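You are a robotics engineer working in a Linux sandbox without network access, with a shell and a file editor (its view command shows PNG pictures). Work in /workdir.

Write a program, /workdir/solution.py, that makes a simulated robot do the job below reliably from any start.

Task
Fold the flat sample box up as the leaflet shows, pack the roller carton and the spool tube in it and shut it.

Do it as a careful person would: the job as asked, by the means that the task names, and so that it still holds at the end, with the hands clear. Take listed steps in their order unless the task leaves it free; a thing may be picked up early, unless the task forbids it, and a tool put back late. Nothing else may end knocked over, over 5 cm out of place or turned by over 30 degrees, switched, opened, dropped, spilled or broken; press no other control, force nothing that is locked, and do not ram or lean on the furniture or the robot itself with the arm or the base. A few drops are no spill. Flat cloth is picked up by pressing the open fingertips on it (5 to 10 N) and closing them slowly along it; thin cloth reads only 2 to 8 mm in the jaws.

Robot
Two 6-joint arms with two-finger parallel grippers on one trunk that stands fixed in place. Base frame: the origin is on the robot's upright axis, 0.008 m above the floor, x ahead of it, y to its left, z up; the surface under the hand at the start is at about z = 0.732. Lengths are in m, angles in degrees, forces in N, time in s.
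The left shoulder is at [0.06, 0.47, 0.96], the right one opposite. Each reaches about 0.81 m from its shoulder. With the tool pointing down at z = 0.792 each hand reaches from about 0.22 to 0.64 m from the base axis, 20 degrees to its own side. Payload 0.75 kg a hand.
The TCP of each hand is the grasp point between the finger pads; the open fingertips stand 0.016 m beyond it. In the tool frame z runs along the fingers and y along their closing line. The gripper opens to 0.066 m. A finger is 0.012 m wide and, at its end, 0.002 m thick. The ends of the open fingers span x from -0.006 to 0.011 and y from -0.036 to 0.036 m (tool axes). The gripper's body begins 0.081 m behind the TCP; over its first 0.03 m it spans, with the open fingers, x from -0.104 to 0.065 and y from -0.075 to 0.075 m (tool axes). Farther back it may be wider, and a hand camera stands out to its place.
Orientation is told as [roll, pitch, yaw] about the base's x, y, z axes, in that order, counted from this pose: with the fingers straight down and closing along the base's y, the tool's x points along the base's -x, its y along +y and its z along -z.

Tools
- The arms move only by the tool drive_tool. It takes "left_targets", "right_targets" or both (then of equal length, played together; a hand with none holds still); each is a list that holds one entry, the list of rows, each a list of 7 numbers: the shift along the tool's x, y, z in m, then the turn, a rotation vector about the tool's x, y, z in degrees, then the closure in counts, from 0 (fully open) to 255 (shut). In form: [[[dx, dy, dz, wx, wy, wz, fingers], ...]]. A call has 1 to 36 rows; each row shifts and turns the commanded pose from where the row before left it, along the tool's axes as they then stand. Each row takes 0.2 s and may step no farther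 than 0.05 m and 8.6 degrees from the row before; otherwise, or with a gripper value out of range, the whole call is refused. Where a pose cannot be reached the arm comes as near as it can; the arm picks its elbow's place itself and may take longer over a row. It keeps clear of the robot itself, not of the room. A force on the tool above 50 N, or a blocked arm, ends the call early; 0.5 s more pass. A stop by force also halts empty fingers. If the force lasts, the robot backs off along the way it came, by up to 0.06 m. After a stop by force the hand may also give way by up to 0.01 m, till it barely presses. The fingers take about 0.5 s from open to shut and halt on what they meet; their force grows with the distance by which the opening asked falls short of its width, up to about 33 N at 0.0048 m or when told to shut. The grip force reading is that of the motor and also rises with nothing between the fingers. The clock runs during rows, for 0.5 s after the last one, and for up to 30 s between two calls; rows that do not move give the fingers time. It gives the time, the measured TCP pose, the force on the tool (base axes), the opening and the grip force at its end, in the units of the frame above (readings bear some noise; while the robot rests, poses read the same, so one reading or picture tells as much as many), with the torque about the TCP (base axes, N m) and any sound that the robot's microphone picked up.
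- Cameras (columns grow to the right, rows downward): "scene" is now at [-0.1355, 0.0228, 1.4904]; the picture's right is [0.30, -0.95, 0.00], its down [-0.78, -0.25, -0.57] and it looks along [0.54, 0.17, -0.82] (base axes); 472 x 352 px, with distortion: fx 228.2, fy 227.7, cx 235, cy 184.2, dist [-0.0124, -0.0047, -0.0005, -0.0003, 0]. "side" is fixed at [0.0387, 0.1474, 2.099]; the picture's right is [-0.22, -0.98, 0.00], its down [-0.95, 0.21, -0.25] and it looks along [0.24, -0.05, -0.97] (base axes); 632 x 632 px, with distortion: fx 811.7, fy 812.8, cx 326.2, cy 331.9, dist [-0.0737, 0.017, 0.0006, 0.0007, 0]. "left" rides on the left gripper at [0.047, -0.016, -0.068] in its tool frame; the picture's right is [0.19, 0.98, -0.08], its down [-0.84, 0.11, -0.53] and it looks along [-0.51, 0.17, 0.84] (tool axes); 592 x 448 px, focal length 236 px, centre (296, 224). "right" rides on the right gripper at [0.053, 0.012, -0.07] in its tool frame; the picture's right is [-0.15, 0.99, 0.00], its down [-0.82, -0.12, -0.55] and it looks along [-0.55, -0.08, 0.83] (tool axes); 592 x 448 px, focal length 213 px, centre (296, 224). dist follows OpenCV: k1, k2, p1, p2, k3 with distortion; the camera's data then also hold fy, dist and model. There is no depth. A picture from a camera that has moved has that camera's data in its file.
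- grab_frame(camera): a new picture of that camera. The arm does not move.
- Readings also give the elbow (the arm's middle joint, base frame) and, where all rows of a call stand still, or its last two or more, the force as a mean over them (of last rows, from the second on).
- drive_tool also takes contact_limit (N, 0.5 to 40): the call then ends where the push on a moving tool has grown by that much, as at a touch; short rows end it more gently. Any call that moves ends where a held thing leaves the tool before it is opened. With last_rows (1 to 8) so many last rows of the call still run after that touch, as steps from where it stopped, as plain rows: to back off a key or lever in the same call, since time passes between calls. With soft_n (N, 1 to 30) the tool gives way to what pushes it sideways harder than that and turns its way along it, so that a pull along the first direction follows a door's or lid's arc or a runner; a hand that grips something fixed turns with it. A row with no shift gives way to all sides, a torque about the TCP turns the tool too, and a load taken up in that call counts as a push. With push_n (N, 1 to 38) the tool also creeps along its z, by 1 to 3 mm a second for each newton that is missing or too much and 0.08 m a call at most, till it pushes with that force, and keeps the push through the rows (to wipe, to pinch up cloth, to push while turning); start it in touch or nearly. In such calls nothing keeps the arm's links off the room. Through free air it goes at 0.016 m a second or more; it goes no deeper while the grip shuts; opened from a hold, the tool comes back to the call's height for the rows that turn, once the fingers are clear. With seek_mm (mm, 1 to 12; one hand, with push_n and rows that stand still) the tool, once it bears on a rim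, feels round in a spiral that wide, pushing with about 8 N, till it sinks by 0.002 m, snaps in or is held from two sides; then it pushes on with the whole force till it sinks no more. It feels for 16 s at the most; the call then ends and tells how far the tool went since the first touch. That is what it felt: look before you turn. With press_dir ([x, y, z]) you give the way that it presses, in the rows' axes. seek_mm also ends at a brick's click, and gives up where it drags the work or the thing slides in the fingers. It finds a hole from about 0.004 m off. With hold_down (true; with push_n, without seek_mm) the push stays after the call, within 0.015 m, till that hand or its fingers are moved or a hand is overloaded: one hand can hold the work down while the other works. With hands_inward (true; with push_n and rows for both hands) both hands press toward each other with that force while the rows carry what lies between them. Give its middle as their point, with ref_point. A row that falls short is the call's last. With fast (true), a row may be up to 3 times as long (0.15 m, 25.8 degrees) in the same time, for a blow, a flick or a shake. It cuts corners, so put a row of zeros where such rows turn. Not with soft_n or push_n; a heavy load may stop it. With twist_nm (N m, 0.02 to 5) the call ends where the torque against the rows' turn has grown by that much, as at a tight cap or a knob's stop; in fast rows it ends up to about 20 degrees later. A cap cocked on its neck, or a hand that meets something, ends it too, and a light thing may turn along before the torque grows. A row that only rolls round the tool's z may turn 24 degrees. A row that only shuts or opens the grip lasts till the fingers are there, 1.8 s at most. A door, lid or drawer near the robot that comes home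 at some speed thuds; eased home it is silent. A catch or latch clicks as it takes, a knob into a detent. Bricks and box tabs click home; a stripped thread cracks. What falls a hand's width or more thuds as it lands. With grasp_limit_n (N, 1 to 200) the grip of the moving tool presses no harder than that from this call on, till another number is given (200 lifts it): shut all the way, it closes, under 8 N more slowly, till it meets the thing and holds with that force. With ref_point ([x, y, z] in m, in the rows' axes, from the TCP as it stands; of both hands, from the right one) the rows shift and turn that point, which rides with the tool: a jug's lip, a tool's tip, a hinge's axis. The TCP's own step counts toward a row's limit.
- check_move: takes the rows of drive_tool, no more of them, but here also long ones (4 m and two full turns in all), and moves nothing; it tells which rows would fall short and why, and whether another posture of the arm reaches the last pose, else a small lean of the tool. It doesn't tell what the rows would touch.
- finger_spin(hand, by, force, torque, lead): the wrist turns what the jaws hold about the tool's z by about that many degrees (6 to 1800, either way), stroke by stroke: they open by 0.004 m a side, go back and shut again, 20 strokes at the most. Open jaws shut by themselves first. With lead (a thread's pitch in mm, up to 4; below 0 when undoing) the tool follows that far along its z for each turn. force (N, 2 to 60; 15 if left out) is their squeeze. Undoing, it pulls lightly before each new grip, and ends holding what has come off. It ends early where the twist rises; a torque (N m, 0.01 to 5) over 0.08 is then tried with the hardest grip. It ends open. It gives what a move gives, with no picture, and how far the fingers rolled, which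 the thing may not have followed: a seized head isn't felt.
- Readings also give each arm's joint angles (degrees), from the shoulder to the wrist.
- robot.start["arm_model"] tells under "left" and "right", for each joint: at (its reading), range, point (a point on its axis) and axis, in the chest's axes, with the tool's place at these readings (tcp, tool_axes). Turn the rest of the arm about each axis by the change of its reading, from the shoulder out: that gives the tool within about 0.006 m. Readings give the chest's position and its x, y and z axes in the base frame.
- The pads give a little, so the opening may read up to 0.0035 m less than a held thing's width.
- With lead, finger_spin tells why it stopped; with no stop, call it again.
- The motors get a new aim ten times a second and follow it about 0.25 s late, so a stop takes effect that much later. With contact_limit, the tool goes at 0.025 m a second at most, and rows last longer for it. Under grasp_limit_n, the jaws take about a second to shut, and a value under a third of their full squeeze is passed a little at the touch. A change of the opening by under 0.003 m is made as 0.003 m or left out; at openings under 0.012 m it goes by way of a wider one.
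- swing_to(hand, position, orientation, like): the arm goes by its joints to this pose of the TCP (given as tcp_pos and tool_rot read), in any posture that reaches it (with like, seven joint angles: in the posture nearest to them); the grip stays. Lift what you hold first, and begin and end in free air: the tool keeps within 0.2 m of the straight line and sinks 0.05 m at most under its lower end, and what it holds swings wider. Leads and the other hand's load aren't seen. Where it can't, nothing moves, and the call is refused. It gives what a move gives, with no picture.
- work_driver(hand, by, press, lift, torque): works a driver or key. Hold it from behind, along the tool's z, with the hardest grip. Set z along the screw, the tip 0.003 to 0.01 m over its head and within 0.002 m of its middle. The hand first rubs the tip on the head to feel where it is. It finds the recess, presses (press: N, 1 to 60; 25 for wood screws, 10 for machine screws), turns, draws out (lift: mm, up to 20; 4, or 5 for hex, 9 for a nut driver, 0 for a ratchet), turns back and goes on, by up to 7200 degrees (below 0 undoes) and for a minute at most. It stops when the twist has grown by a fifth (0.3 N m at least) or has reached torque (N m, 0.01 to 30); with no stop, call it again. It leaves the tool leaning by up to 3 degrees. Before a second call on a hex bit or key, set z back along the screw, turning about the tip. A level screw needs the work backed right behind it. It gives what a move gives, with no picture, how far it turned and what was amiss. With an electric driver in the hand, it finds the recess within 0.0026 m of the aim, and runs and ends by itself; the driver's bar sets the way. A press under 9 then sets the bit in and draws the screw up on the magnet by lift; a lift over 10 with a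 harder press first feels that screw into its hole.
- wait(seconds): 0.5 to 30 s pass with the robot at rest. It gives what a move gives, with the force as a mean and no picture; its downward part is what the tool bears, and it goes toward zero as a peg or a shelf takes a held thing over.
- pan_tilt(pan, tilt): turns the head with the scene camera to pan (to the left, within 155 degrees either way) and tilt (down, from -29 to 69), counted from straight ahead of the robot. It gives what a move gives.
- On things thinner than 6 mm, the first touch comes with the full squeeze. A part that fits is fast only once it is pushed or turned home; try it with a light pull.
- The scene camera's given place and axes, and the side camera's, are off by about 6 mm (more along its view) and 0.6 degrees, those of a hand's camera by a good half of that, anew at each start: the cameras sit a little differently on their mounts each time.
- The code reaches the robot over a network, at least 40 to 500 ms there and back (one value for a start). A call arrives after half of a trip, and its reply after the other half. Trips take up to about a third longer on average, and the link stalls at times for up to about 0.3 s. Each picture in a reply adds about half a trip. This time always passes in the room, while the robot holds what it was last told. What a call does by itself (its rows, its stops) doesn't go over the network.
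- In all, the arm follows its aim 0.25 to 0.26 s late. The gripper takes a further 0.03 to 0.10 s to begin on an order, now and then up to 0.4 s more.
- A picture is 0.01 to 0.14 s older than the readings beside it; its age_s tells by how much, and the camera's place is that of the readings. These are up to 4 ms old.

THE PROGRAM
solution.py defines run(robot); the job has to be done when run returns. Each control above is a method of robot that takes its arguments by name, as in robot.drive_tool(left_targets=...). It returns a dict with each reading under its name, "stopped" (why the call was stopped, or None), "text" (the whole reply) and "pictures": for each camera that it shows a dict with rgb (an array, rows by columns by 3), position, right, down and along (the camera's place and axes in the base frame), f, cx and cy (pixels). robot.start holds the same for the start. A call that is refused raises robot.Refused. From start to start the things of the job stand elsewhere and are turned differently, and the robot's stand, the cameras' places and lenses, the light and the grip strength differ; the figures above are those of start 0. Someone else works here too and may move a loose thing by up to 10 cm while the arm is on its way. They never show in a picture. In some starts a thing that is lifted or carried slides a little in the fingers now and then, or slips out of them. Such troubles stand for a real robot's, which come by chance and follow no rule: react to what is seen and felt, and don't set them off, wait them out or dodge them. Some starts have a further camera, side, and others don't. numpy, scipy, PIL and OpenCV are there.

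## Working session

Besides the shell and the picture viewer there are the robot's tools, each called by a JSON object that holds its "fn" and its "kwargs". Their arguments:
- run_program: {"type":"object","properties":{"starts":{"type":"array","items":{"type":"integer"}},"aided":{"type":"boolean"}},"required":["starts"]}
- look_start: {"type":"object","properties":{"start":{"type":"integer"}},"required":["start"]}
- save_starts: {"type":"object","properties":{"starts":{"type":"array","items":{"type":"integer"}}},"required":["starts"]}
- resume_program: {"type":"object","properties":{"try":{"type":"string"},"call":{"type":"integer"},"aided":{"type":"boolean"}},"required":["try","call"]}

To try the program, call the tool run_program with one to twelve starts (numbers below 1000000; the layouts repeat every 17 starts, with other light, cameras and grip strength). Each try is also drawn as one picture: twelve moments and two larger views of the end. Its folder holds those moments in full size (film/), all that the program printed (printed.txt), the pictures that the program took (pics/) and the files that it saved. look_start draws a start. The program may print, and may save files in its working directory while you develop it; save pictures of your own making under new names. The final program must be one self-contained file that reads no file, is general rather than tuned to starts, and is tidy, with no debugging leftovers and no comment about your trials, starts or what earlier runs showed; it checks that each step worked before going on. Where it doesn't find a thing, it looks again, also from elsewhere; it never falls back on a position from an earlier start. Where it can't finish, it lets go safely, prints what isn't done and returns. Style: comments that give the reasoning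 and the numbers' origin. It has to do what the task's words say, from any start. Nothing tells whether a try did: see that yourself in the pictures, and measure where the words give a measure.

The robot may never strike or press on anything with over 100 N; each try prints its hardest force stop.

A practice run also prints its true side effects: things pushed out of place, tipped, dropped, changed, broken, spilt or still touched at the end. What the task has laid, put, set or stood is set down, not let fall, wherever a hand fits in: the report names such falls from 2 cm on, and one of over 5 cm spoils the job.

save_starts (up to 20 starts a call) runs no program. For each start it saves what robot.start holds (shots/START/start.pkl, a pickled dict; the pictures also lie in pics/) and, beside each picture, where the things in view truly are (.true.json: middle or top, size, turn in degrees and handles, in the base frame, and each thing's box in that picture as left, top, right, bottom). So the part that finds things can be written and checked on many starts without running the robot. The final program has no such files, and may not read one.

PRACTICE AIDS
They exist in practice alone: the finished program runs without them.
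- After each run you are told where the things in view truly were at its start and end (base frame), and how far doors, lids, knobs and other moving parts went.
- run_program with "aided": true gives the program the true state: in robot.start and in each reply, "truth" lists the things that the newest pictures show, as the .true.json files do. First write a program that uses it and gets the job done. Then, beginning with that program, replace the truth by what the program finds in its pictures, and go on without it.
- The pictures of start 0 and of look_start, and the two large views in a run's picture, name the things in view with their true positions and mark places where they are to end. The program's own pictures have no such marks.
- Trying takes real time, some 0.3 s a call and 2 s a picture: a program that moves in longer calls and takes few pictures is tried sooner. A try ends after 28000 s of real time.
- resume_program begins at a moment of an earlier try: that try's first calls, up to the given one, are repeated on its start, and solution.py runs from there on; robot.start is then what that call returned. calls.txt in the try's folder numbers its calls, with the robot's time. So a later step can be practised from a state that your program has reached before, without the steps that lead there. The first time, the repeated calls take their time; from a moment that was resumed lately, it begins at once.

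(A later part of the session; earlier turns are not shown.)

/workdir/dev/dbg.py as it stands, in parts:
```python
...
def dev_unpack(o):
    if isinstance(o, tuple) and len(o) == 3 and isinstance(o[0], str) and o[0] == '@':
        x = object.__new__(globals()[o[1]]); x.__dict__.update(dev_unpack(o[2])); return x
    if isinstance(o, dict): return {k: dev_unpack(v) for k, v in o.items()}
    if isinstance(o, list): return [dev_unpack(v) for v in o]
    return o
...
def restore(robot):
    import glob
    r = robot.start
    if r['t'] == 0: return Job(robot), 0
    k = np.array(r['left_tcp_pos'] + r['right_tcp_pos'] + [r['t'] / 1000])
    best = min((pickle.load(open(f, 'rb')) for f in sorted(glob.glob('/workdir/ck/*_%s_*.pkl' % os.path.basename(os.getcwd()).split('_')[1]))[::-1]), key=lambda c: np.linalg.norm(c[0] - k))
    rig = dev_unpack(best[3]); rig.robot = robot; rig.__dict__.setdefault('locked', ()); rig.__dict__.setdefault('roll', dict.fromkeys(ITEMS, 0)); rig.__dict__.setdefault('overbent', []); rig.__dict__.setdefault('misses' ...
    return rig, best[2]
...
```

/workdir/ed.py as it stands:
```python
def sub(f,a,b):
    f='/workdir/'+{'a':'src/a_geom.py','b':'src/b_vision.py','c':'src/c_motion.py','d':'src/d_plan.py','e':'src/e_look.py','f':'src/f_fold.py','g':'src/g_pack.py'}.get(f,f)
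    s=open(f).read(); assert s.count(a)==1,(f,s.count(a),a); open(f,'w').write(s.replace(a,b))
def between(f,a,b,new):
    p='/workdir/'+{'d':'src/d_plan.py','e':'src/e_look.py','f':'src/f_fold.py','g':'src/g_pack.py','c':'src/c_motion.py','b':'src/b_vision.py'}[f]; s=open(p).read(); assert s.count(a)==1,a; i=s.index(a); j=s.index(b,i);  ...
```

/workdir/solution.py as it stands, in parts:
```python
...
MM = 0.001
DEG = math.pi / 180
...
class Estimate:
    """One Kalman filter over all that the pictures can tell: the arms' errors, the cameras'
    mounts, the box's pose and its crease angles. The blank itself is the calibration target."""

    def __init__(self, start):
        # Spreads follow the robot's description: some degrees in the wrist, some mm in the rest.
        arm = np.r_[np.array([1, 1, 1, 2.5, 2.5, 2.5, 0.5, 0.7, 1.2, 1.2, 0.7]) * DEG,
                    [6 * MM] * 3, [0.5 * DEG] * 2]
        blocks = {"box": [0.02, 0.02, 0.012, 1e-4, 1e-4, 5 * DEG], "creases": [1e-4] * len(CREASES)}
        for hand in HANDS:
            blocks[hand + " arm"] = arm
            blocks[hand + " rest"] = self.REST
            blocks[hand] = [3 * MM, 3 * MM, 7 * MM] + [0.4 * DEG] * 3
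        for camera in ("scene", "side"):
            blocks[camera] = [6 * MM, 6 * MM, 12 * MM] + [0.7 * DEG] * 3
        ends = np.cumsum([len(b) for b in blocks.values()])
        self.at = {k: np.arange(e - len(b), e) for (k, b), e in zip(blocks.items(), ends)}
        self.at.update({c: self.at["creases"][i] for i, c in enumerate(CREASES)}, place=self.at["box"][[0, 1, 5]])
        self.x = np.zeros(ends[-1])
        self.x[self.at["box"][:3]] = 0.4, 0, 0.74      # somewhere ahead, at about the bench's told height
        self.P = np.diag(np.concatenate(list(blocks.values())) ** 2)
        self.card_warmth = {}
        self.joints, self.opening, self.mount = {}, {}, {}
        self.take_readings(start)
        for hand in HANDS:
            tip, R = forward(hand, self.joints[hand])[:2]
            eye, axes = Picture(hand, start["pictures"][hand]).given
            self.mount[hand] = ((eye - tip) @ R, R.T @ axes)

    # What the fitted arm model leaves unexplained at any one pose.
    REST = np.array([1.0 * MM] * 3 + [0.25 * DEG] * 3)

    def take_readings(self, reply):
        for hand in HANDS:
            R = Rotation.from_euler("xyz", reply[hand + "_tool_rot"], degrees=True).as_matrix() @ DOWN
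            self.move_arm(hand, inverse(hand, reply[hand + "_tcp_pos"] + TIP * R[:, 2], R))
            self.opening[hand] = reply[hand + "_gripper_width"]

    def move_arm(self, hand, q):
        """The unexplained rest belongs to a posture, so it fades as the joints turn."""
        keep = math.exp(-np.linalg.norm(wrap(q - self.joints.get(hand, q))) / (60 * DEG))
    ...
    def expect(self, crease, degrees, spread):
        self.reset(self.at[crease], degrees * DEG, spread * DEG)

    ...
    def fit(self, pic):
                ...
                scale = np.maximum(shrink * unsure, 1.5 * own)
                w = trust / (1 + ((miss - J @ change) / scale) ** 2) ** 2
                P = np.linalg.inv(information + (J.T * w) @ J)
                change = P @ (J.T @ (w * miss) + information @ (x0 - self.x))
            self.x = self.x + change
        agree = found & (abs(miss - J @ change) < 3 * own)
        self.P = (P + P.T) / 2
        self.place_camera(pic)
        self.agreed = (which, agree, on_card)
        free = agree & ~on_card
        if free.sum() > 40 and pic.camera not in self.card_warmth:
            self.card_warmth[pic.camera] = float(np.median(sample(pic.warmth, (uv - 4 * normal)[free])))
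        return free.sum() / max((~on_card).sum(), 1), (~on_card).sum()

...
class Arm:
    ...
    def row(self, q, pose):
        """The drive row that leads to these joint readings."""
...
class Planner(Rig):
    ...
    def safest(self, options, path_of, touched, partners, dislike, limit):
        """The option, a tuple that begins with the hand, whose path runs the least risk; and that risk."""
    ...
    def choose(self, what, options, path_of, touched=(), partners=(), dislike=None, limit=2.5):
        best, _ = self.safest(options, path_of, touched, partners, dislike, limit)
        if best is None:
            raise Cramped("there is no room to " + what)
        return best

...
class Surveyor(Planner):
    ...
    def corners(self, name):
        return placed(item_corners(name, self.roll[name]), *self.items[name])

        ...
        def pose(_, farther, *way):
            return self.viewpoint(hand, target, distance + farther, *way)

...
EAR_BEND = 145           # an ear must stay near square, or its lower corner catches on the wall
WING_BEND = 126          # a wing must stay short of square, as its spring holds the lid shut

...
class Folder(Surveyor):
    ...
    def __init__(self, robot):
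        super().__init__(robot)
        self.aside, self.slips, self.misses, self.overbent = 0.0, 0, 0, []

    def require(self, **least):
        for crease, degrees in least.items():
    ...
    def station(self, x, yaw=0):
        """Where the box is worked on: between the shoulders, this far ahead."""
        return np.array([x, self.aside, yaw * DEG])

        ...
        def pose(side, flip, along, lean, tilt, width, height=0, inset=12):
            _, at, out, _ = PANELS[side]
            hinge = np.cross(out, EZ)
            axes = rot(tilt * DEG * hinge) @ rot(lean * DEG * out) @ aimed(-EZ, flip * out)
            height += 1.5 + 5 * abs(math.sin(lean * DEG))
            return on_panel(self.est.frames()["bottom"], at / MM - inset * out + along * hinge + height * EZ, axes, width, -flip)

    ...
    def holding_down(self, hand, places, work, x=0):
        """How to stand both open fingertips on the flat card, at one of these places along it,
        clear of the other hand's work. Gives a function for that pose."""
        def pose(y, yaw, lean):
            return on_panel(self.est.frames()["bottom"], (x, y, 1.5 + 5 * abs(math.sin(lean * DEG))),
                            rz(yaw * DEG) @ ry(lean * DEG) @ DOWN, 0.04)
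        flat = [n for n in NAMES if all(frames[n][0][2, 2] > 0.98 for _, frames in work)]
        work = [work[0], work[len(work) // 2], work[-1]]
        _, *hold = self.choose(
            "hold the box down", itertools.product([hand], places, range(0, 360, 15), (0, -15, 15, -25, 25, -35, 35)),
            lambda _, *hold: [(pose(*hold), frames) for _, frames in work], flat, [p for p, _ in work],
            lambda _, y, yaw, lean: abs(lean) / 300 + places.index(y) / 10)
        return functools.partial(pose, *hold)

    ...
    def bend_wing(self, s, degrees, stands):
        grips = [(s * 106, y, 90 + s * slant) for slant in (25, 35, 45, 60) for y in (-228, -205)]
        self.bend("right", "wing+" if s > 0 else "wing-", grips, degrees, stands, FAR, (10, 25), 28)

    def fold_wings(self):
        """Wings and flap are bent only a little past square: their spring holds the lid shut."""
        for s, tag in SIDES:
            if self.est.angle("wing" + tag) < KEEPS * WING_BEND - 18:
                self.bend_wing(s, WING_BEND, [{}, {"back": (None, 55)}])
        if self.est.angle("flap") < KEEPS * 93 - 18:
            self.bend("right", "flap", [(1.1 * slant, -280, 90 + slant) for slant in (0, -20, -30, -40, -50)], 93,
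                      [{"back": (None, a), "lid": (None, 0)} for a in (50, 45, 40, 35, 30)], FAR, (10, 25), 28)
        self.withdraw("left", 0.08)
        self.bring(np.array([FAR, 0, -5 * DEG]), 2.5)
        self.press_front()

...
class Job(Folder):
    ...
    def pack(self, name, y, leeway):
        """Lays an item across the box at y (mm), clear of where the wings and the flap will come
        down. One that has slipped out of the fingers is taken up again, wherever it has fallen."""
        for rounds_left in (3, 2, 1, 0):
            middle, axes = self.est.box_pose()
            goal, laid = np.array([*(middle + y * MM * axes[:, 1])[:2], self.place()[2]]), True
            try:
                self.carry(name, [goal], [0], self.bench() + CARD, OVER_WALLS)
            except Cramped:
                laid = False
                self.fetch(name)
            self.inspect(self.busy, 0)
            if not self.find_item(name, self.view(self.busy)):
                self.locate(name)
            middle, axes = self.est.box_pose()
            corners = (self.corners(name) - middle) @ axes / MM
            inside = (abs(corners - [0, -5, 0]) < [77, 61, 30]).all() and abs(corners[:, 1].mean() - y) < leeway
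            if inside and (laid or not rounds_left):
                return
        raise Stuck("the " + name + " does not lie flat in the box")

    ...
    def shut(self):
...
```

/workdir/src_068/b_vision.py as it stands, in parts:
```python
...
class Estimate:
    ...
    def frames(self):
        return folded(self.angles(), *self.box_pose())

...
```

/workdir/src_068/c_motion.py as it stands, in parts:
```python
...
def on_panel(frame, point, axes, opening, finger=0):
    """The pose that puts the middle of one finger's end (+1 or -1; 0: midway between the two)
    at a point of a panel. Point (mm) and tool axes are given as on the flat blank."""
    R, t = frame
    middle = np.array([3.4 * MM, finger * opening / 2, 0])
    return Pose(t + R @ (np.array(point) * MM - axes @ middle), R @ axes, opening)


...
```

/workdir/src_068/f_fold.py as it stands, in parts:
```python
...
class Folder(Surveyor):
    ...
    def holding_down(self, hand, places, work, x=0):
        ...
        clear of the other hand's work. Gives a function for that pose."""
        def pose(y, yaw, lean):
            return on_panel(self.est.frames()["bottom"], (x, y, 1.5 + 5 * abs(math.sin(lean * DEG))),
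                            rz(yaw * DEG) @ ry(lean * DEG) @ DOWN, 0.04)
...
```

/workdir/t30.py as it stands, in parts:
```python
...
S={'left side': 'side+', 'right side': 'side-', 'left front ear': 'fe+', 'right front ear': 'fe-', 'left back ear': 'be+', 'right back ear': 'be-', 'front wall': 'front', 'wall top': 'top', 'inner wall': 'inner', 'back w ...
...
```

```bash
cd /workdir && cat > e1.py <<'EOF'
from ed import *
sub('f','''        self.aside, self.slips, self.misses, self.overbent = 0.0, 0, 0, []
''','''        self.aside, self.slips, self.misses, self.overbent = 0.0, 0, 0, []
        self.packed_at = None
''')
sub('f','''        _, *hold = self.choose(
            "hold the box down", itertools.product([hand], places, range(0, 360, 15), (0,''','''        # Once the box is packed, the fingers find its bottom only astride the item that went in last.
        places, yaws = (places, range(0, 360, 15)) if self.packed_at is None else ((self.packed_at,), (0, 180))
        _, *hold = self.choose(
            "hold the box down", itertools.product([hand], places, yaws, (0,''')
sub('g','''            if inside and (laid or not rounds_left):
''','''            if inside and (laid or not rounds_left):
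                self.packed_at = corners[:, 1].mean()
''')
sub('f','''"""Wings and flap are bent only a little past square: their spring holds the lid shut."""''','''"""Wings and flap are left short of square, as their spring is what holds the lid shut."""''')
sub('f','''WING_BEND = 126          # a wing must stay short of square, as its spring holds the lid shut''','''WING_BEND = 126          # so that a wing stays at about 73''')
sub('b','''        for camera in ("scene", "side"):
            blocks[camera] = [''','''        blocks["scene"] = [''')
sub('b','''        self.agreed = (which, agree, on_card)
''','')
sub('b','''    # What the fitted arm model leaves unexplained at any one pose.
    REST = np.array([1.0 * MM] * 3 + [0.25 * DEG] * 3)

''','')
sub('b','''calibration target."""

''','''calibration target."""

    # What the fitted arm model leaves unexplained at any one pose.
    REST = np.array([1.0 * MM] * 3 + [0.25 * DEG] * 3)

''')
EOF
python3 e1.py; cat > mk.sh <<'EOF'
#!/bin/bash
cd /workdir; cat src/*.py dev/dbg.py dev/$1.py | sed 's/^        free = agree & ~on_card$/&; self.agreed = (which, agree, on_card)/' > solution.py; python3 -m py_compile solution.py
EOF
sed -i "s/rig.__dict__.setdefault('locked', ());/& rig.__dict__.setdefault('packed_at', None);/" dev/dbg.py; ./mk.sh full; cat > t41.py <<'EOF'
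import glob,pickle,time,numpy as np,solution as S
S.say=lambda *a:None
class Done(Exception): pass
seen=set()
for f in sorted(glob.glob('ck/06[0-7]*.pkl'))[::-1]:
    c=pickle.load(open(f,'rb')); n=int(f.split('start')[1].split('_')[0])
    if c[2]!=12 or n in seen or len(seen)>6: continue
    seen.add(n); row=[]; t0=time.time()
    for k in range(4):
      for at in (None,24):
        j=S.dev_unpack(pickle.load(open(f,'rb'))[3]); j.roll=dict.fromkeys(S.ITEMS,0); j.packed_at=at
        for nm in S.ITEMS: j.obstacles.pop(nm)
        if k==0: j.est.x[j.est.at['place']]=j.station(S.MIDWAY,-18); j.est.expect('back',30,5); j.est.expect('lid',35,5)
        else: j.est.expect(['wing+','wing-','flap'][k-1],30,5); j.est.expect('lid',15,5)
        def ch(what,options,path_of,touched=(),partners=(),dislike=None,limit=2.5):
            b,r=j.safest(list(options),path_of,touched,partners,dislike,limit)
            if what.startswith('hold') or not b: raise Done('%3d%4d%4d %.1f'%(*b[1:],r) if b else 'CRAMPED '+what[:7])
            return b
        def br(place,slack=1): j.est.x[j.est.at['place']]=place
        j.choose=ch; j.bring=br
        try: j.bend_wing(1, 65, [{"back": (None, a), "lid": (None, 0)} for a in (88, 75, 65)]) if k==0 else j.fold_wings()
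        except Done as e: row.append(str(e))
    print(n,'|'.join(row))
EOF
python3 t41.py
```

```text
71  10  90  15 0.1| 24   0   0 1.0| 10  90  15 1.1|CRAMPED hold th| 10  90  25 0.6|CRAMPED hold th| 10  90  15 0.1| 24   0   0 1.2
70  10  90  15 0.1| 24   0   0 1.0| 10  90  15 1.1|CRAMPED hold th| 10  90  25 0.7|CRAMPED hold th| 10  90  15 0.1| 24   0   0 1.2
69  10  90  15 0.1| 24   0   0 1.0| 10  90  15 1.2|CRAMPED hold th| 10  90  25 0.7|CRAMPED hold th| 10  90  15 0.1| 24   0   0 1.2
68  10  90  15 0.1| 24   0   0 1.1| 10  90  15 1.1|CRAMPED hold th| 10 105  15 0.7|CRAMPED hold th| 10  90  15 0.1| 24   0   0 1.3
67  10 195  15 0.1| 24 180   0 1.1| 10  90  15 1.1|CRAMPED hold th| 10 105  15 0.7|CRAMPED hold th| 10  90  15 0.1| 24   0   0 1.3
66  10  90  15 0.1| 24   0   0 1.1| 10  90  15 1.1|CRAMPED hold th| 10  90  25 0.7|CRAMPED hold th| 10  90  15 0.1| 24   0   0 1.3
62  10  90  15 0.1| 24   0   0 1.0| 10  90  15 1.1|CRAMPED hold th| 10  90  25 0.7|CRAMPED hold th| 10  90  15 0.1| 24   0   0 1.2
```

```bash
cd /workdir && cat > e1.py <<'EOF'
from ed import *
sub('f','''        # Once the box is packed, the fingers find its bottom only astride the item that went in last.
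        places, yaws = (places, range(0, 360, 15)) if self.packed_at is None else ((self.packed_at,), (0, 180))
''','')
sub('f','''        def pose(y, yaw, lean):
            return on_panel(self.est.frames()["bottom"], (x, y, 1.5 + 5''','''        level, yaws = 1.5, range(0, 360, 15)
        if self.packed_at is not None:       # the bottom is covered, so they stand along the stiff tube
            places, level, yaws = (self.packed_at,), 24, (90, 270)

        def pose(y, yaw, lean):
            return on_panel(self.est.frames()["bottom"], (x, y, level + 5''')
EOF
python3 e1.py; ./mk.sh full; python3 t41.py | head -3; awk 'length>120 {print FILENAME":"FNR": "$0}' src/*.py
```

```text
71  10  90  15 0.1| 24  90  15 0.1| 10  90  15 1.1| 24  90  35 0.7| 10  90  25 0.6| 24  90  25 0.3| 10  90  15 0.1| 24  90  15 0.1
70  10  90  15 0.1| 24  90  15 0.1| 10  90  15 1.1| 24  90  35 0.8| 10  90  25 0.7| 24  90  25 0.3| 10  90  15 0.1| 24  90  15 0.1
69  10  90  15 0.1| 24  90  15 0.1| 10  90  15 1.2| 24  90  35 0.9| 10  90  25 0.7| 24  90  25 0.4| 10  90  15 0.1| 24  90  15 0.1
src/e_look.py:25:     edges = [(a + share * (b - a), unit(corners.mean(0) - (a + b) / 2)) for a, b in zip(corners, np.roll(corners, -1, 0))]
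src/e_look.py:77:             inner, outer = (self.at(image, placed(p, (0, 0, turn), height) + np.c_[xy, 0 * xy[:, 0]][:, None]) for p in pairs)
src/e_look.py:143:         on_bench = (self.off_bench(ground) < -0.015) & np.isinf(solid_hits([(self.obstacles["leaflet"], 0.01)], pic.eye, view.rays))
src/e_look.py:191:         place, score = max((climb(lambda p: covered(p).sum(), s, rz(s[2]).T * [[0.012], [0.012], [12 * DEG]], 5) for s in starts[:4]),
src/e_look.py:193:         whole = cv2.contourArea(cv2.convexHull(np.float32(pic.project(placed(corners, place, height))))) / view.step ** 2
src/e_look.py:195:         return (score, shown, place, roll) if shown > 0.36 and score > 0.4 * shown + 0.1 * (1 - shown) else (0, 0, None, 0)
src/e_look.py:326:             "look from above", itertools.product([hand], (0, 0.06), (0, 15, 30, 45, 55), (0, -40, 40), range(0, 360, 30)),
src/e_look.py:369:         foot, _ = view.find_outline(view.pic.light / 0.4, functools.partial(rim, LEAFLET, 10), self.bench(), range(-90, 91, 6))
src/f_fold.py:59:             return min(from_solid(self.obstacles["leaflet"], placed(EDGE_POINT, (FAR, aside, 0), self.bench())).min(), 0.02)
src/f_fold.py:115:             cost += sum(self.risk(hand, [(carried(pose, here, place), self.est.frames())], NAMES) for hand, pose in holds.items())
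src/f_fold.py:123:             around = self.station(x) + np.array(list(itertools.product((-4, -2, 0, 2), (-2.5, 0, 2.5), (-2.5, 0, 2.5)))) * steps
src/f_fold.py:135:         self.move(0.05, **{hand: [pose.but(5 * MM * EZ)] + [pose.but(push=press(k * newtons)) for k in (0, 0.3, 0.6, 1)]})
src/f_fold.py:149:             return on_panel(self.est.frames()["bottom"], at / MM - inset * out + along * hinge + height * EZ, axes, width, -flip)
src/f_fold.py:160:             "lever up a side", x, itertools.product(HANDS, (40, 32), sides, FLIPS, (-50, -25, 0, 25, 50), (0, -10, 10, -20, 20)),
src/f_fold.py:188:         self.move(0.05, grasp_limit_n=HARD, **{hand: [pose(*hold, 15, width - 4 * MM, 4)] * 3 + [pose(*hold, 15, OPEN, 6)]})
src/f_fold.py:215:                     + [(self.tipped(pose(side, *hold, 90, CARD, there), *tip, there), self.shape(there, **{side: 90}, **later))])
src/f_fold.py:221:             "take a side", itertools.product(hands, (1, 0.6, 0.3), sides, FLIPS, places, (0, -10, 10, -20, 20, -30, 30, -45, 45)),
src/f_fold.py:342:         _, hold, _ = self.take_side(["side+"], ["right"], place(right=self.on_side("side+", -1, -20, -30)), 90, [last], (-40, -20), tip)
src/f_fold.py:364:             push = R @ ([0, np.interp(roll, (25, 50), (0, 7)), 11] if wall > 90 else [0, min(wall / 15 - 3, 0), min(wall / 8, 3)])
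src/f_fold.py:387:         self.move(0.04, left=first.but(0.035 * outward), right=self.tipped(hold(90), tip[0], tip[1] * (self.est.angle("front") < 9)))
src/f_fold.py:419:         rise = [(21, 8, -10, 6), (28, 10, -13, 12), (42, 10, -14, 11), (60, 10, -14, 9), (75, 10, -14, 8), (92, 16, -14, 9)]
src/f_fold.py:503:                      (88, 103, 180, dips[1], 5, None), (88, 120, 180, dips[2], 0, None), (88, 135, 180, dips[3], 0, None),
src/f_fold.py:506:             return [(max(wall - 22, 18), roll - 8, 180, 8, 15, OPEN)] + [(w + r - max(r, roll), max(r, roll), *rest) for w, r, *rest in later]
src/f_fold.py:551:             self.move(0.02, rest=4, grasp_limit_n=HARD, left=[home.but(0.008 * EZ, 0.03), pose(flip, 90, 158, 90, -12, 0, 0.033)])
src/g_pack.py:60:             span = placed(np.linspace((along * MM, -0.5, 0), (along * MM, 0.5, 0), 9) * [1, width + (spare + 8) * MM, 1], *self.items[name])
src/g_pack.py:72:             grips = list(itertools.product(FLIPS, (0, -15, 15, -30, 30, -37, 37, -45, 45), (0, -10, 10), offsets, (24, 13)))
src/g_pack.py:77:                 "carry the " + name, ways, lambda h, g, k, turn: [(p, frames) for p in path(h, g, goals[k] + [0, 0, turn])],
src/g_pack.py:127:         cost = 10 * np.maximum(0.05 - room, 0) + np.linalg.norm(spots[:, :2] - place[:2], axis=1) + 3 * np.maximum(reach - 0.54, 0)
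src/g_pack.py:172:             self.move(0.03, push_n=5, press_dir=(-first.axes[2]).tolist(), **{hand: [first] * 6 + [pose(hand, *way, far)]})
src/g_pack.py:182:         zone = np.vstack([placed(EDGE_POINT, self.place(), 0)] + [placed(needed, self.station(x), 0) for x in (NEAR, FAR)])
src/g_pack.py:249:             return [self.on_wing(1, flip, np.interp(b + l, (45, 85, 108), (72, 58, last_roll)), b, l, slack) for b, l in stages]
src/g_pack.py:251:         squeeze = [(upright, leant, slack), (upright, leant - 1, 73, 1), (upright, leant - 3, 88, 3), (upright, leant - 3, 101, 5),
src/g_pack.py:291:         return spanning(outside(frames, "lid", 0, -235), outside(frames, "lid", 0, -268), flip, roll).but(push=press(newtons))
```

```bash
cd /workdir && ls && wc -l src/*.py && cat mk.sh && awk 'length>120 {print FILENAME":"FNR": "$0}' src/*.py
```

```text
__pycache__
cal.pkl
cal2.pkl
ck
ck_old
dev
dry.py
dryall.sh
e1.py
ed.py
fing.pkl
fit0.py
fit1.py
fit2.py
insp.pkl
insp_db.py
insp_show.py
insp_test.py
it.py
item_db.py
item_lib.py
item_test.py
items.pkl
items_db.py
items_test.py
l.sh
lib.py
look.pkl
look_db.py
look_test.py
look_test2.py
m.sh
mk.sh
o.sh
pics
plan.py
q.py
runs
shots
show.py
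show2.py
solution.py
src
src_032
src_042
src_045
src_046
src_050
src_057
src_058
src_059
src_060
src_061
src_066
src_068
src_old
start0
sum.py
t1.py
t10.py
t11.py
t12.py
t13.py
t14.py
t15.py
t16.py
t17.py
t18.py
t19.py
t2.py
t20.py
t21.py
t22.py
t23.py
t24.py
t25.py
t26.py
t27.py
t28.py
t29.py
t3.py
t30.py
t31.py
t32.py
t33.py
t34.py
t35.py
t36.py
t37.py
t38.py
t39.py
t4.py
t40.py
t41.py
t5.py
t6.py
t7.py
t8.py
t9.py
tools_show.py
util.py
v
w.sh
   249 src/a_geom.py
   364 src/b_vision.py
   172 src/c_motion.py
   173 src/d_plan.py
   388 src/e_look.py
   582 src/f_fold.py
   423 src/g_pack.py
  2351 total
#!/bin/bash
cd /workdir; cat src/*.py dev/dbg.py dev/$1.py | sed 's/^        free = agree & ~on_card$/&; self.agreed = (which, agree, on_card)/' > solution.py; python3 -m py_compile solution.py
src/e_look.py:25:     edges = [(a + share * (b - a), unit(corners.mean(0) - (a + b) / 2)) for a, b in zip(corners, np.roll(corners, -1, 0))]
src/e_look.py:77:             inner, outer = (self.at(image, placed(p, (0, 0, turn), height) + np.c_[xy, 0 * xy[:, 0]][:, None]) for p in pairs)
src/e_look.py:143:         on_bench = (self.off_bench(ground) < -0.015) & np.isinf(solid_hits([(self.obstacles["leaflet"], 0.01)], pic.eye, view.rays))
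src/e_look.py:191:         place, score = max((climb(lambda p: covered(p).sum(), s, rz(s[2]).T * [[0.012], [0.012], [12 * DEG]], 5) for s in starts[:4]),
src/e_look.py:193:         whole = cv2.contourArea(cv2.convexHull(np.float32(pic.project(placed(corners, place, height))))) / view.step ** 2
src/e_look.py:195:         return (score, shown, place, roll) if shown > 0.36 and score > 0.4 * shown + 0.1 * (1 - shown) else (0, 0, None, 0)
src/e_look.py:326:             "look from above", itertools.product([hand], (0, 0.06), (0, 15, 30, 45, 55), (0, -40, 40), range(0, 360, 30)),
src/e_look.py:369:         foot, _ = view.find_outline(view.pic.light / 0.4, functools.partial(rim, LEAFLET, 10), self.bench(), range(-90, 91, 6))
src/f_fold.py:59:             return min(from_solid(self.obstacles["leaflet"], placed(EDGE_POINT, (FAR, aside, 0), self.bench())).min(), 0.02)
src/f_fold.py:115:             cost += sum(self.risk(hand, [(carried(pose, here, place), self.est.frames())], NAMES) for hand, pose in holds.items())
src/f_fold.py:123:             around = self.station(x) + np.array(list(itertools.product((-4, -2, 0, 2), (-2.5, 0, 2.5), (-2.5, 0, 2.5)))) * steps
src/f_fold.py:135:         self.move(0.05, **{hand: [pose.but(5 * MM * EZ)] + [pose.but(push=press(k * newtons)) for k in (0, 0.3, 0.6, 1)]})
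src/f_fold.py:149:             return on_panel(self.est.frames()["bottom"], at / MM - inset * out + along * hinge + height * EZ, axes, width, -flip)
src/f_fold.py:160:             "lever up a side", x, itertools.product(HANDS, (40, 32), sides, FLIPS, (-50, -25, 0, 25, 50), (0, -10, 10, -20, 20)),
src/f_fold.py:188:         self.move(0.05, grasp_limit_n=HARD, **{hand: [pose(*hold, 15, width - 4 * MM, 4)] * 3 + [pose(*hold, 15, OPEN, 6)]})
src/f_fold.py:215:                     + [(self.tipped(pose(side, *hold, 90, CARD, there), *tip, there), self.shape(there, **{side: 90}, **later))])
src/f_fold.py:221:             "take a side", itertools.product(hands, (1, 0.6, 0.3), sides, FLIPS, places, (0, -10, 10, -20, 20, -30, 30, -45, 45)),
src/f_fold.py:342:         _, hold, _ = self.take_side(["side+"], ["right"], place(right=self.on_side("side+", -1, -20, -30)), 90, [last], (-40, -20), tip)
src/f_fold.py:364:             push = R @ ([0, np.interp(roll, (25, 50), (0, 7)), 11] if wall > 90 else [0, min(wall / 15 - 3, 0), min(wall / 8, 3)])
src/f_fold.py:387:         self.move(0.04, left=first.but(0.035 * outward), right=self.tipped(hold(90), tip[0], tip[1] * (self.est.angle("front") < 9)))
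src/f_fold.py:419:         rise = [(21, 8, -10, 6), (28, 10, -13, 12), (42, 10, -14, 11), (60, 10, -14, 9), (75, 10, -14, 8), (92, 16, -14, 9)]
src/f_fold.py:503:                      (88, 103, 180, dips[1], 5, None), (88, 120, 180, dips[2], 0, None), (88, 135, 180, dips[3], 0, None),
src/f_fold.py:506:             return [(max(wall - 22, 18), roll - 8, 180, 8, 15, OPEN)] + [(w + r - max(r, roll), max(r, roll), *rest) for w, r, *rest in later]
src/f_fold.py:551:             self.move(0.02, rest=4, grasp_limit_n=HARD, left=[home.but(0.008 * EZ, 0.03), pose(flip, 90, 158, 90, -12, 0, 0.033)])
src/g_pack.py:60:             span = placed(np.linspace((along * MM, -0.5, 0), (along * MM, 0.5, 0), 9) * [1, width + (spare + 8) * MM, 1], *self.items[name])
src/g_pack.py:72:             grips = list(itertools.product(FLIPS, (0, -15, 15, -30, 30, -37, 37, -45, 45), (0, -10, 10), offsets, (24, 13)))
src/g_pack.py:77:                 "carry the " + name, ways, lambda h, g, k, turn: [(p, frames) for p in path(h, g, goals[k] + [0, 0, turn])],
src/g_pack.py:127:         cost = 10 * np.maximum(0.05 - room, 0) + np.linalg.norm(spots[:, :2] - place[:2], axis=1) + 3 * np.maximum(reach - 0.54, 0)
src/g_pack.py:172:             self.move(0.03, push_n=5, press_dir=(-first.axes[2]).tolist(), **{hand: [first] * 6 + [pose(hand, *way, far)]})
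src/g_pack.py:182:         zone = np.vstack([placed(EDGE_POINT, self.place(), 0)] + [placed(needed, self.station(x), 0) for x in (NEAR, FAR)])
src/g_pack.py:249:             return [self.on_wing(1, flip, np.interp(b + l, (45, 85, 108), (72, 58, last_roll)), b, l, slack) for b, l in stages]
src/g_pack.py:251:         squeeze = [(upright, leant, slack), (upright, leant - 1, 73, 1), (upright, leant - 3, 88, 3), (upright, leant - 3, 101, 5),
src/g_pack.py:291:         return spanning(outside(frames, "lid", 0, -235), outside(frames, "lid", 0, -268), flip, roll).but(push=press(newtons))
```

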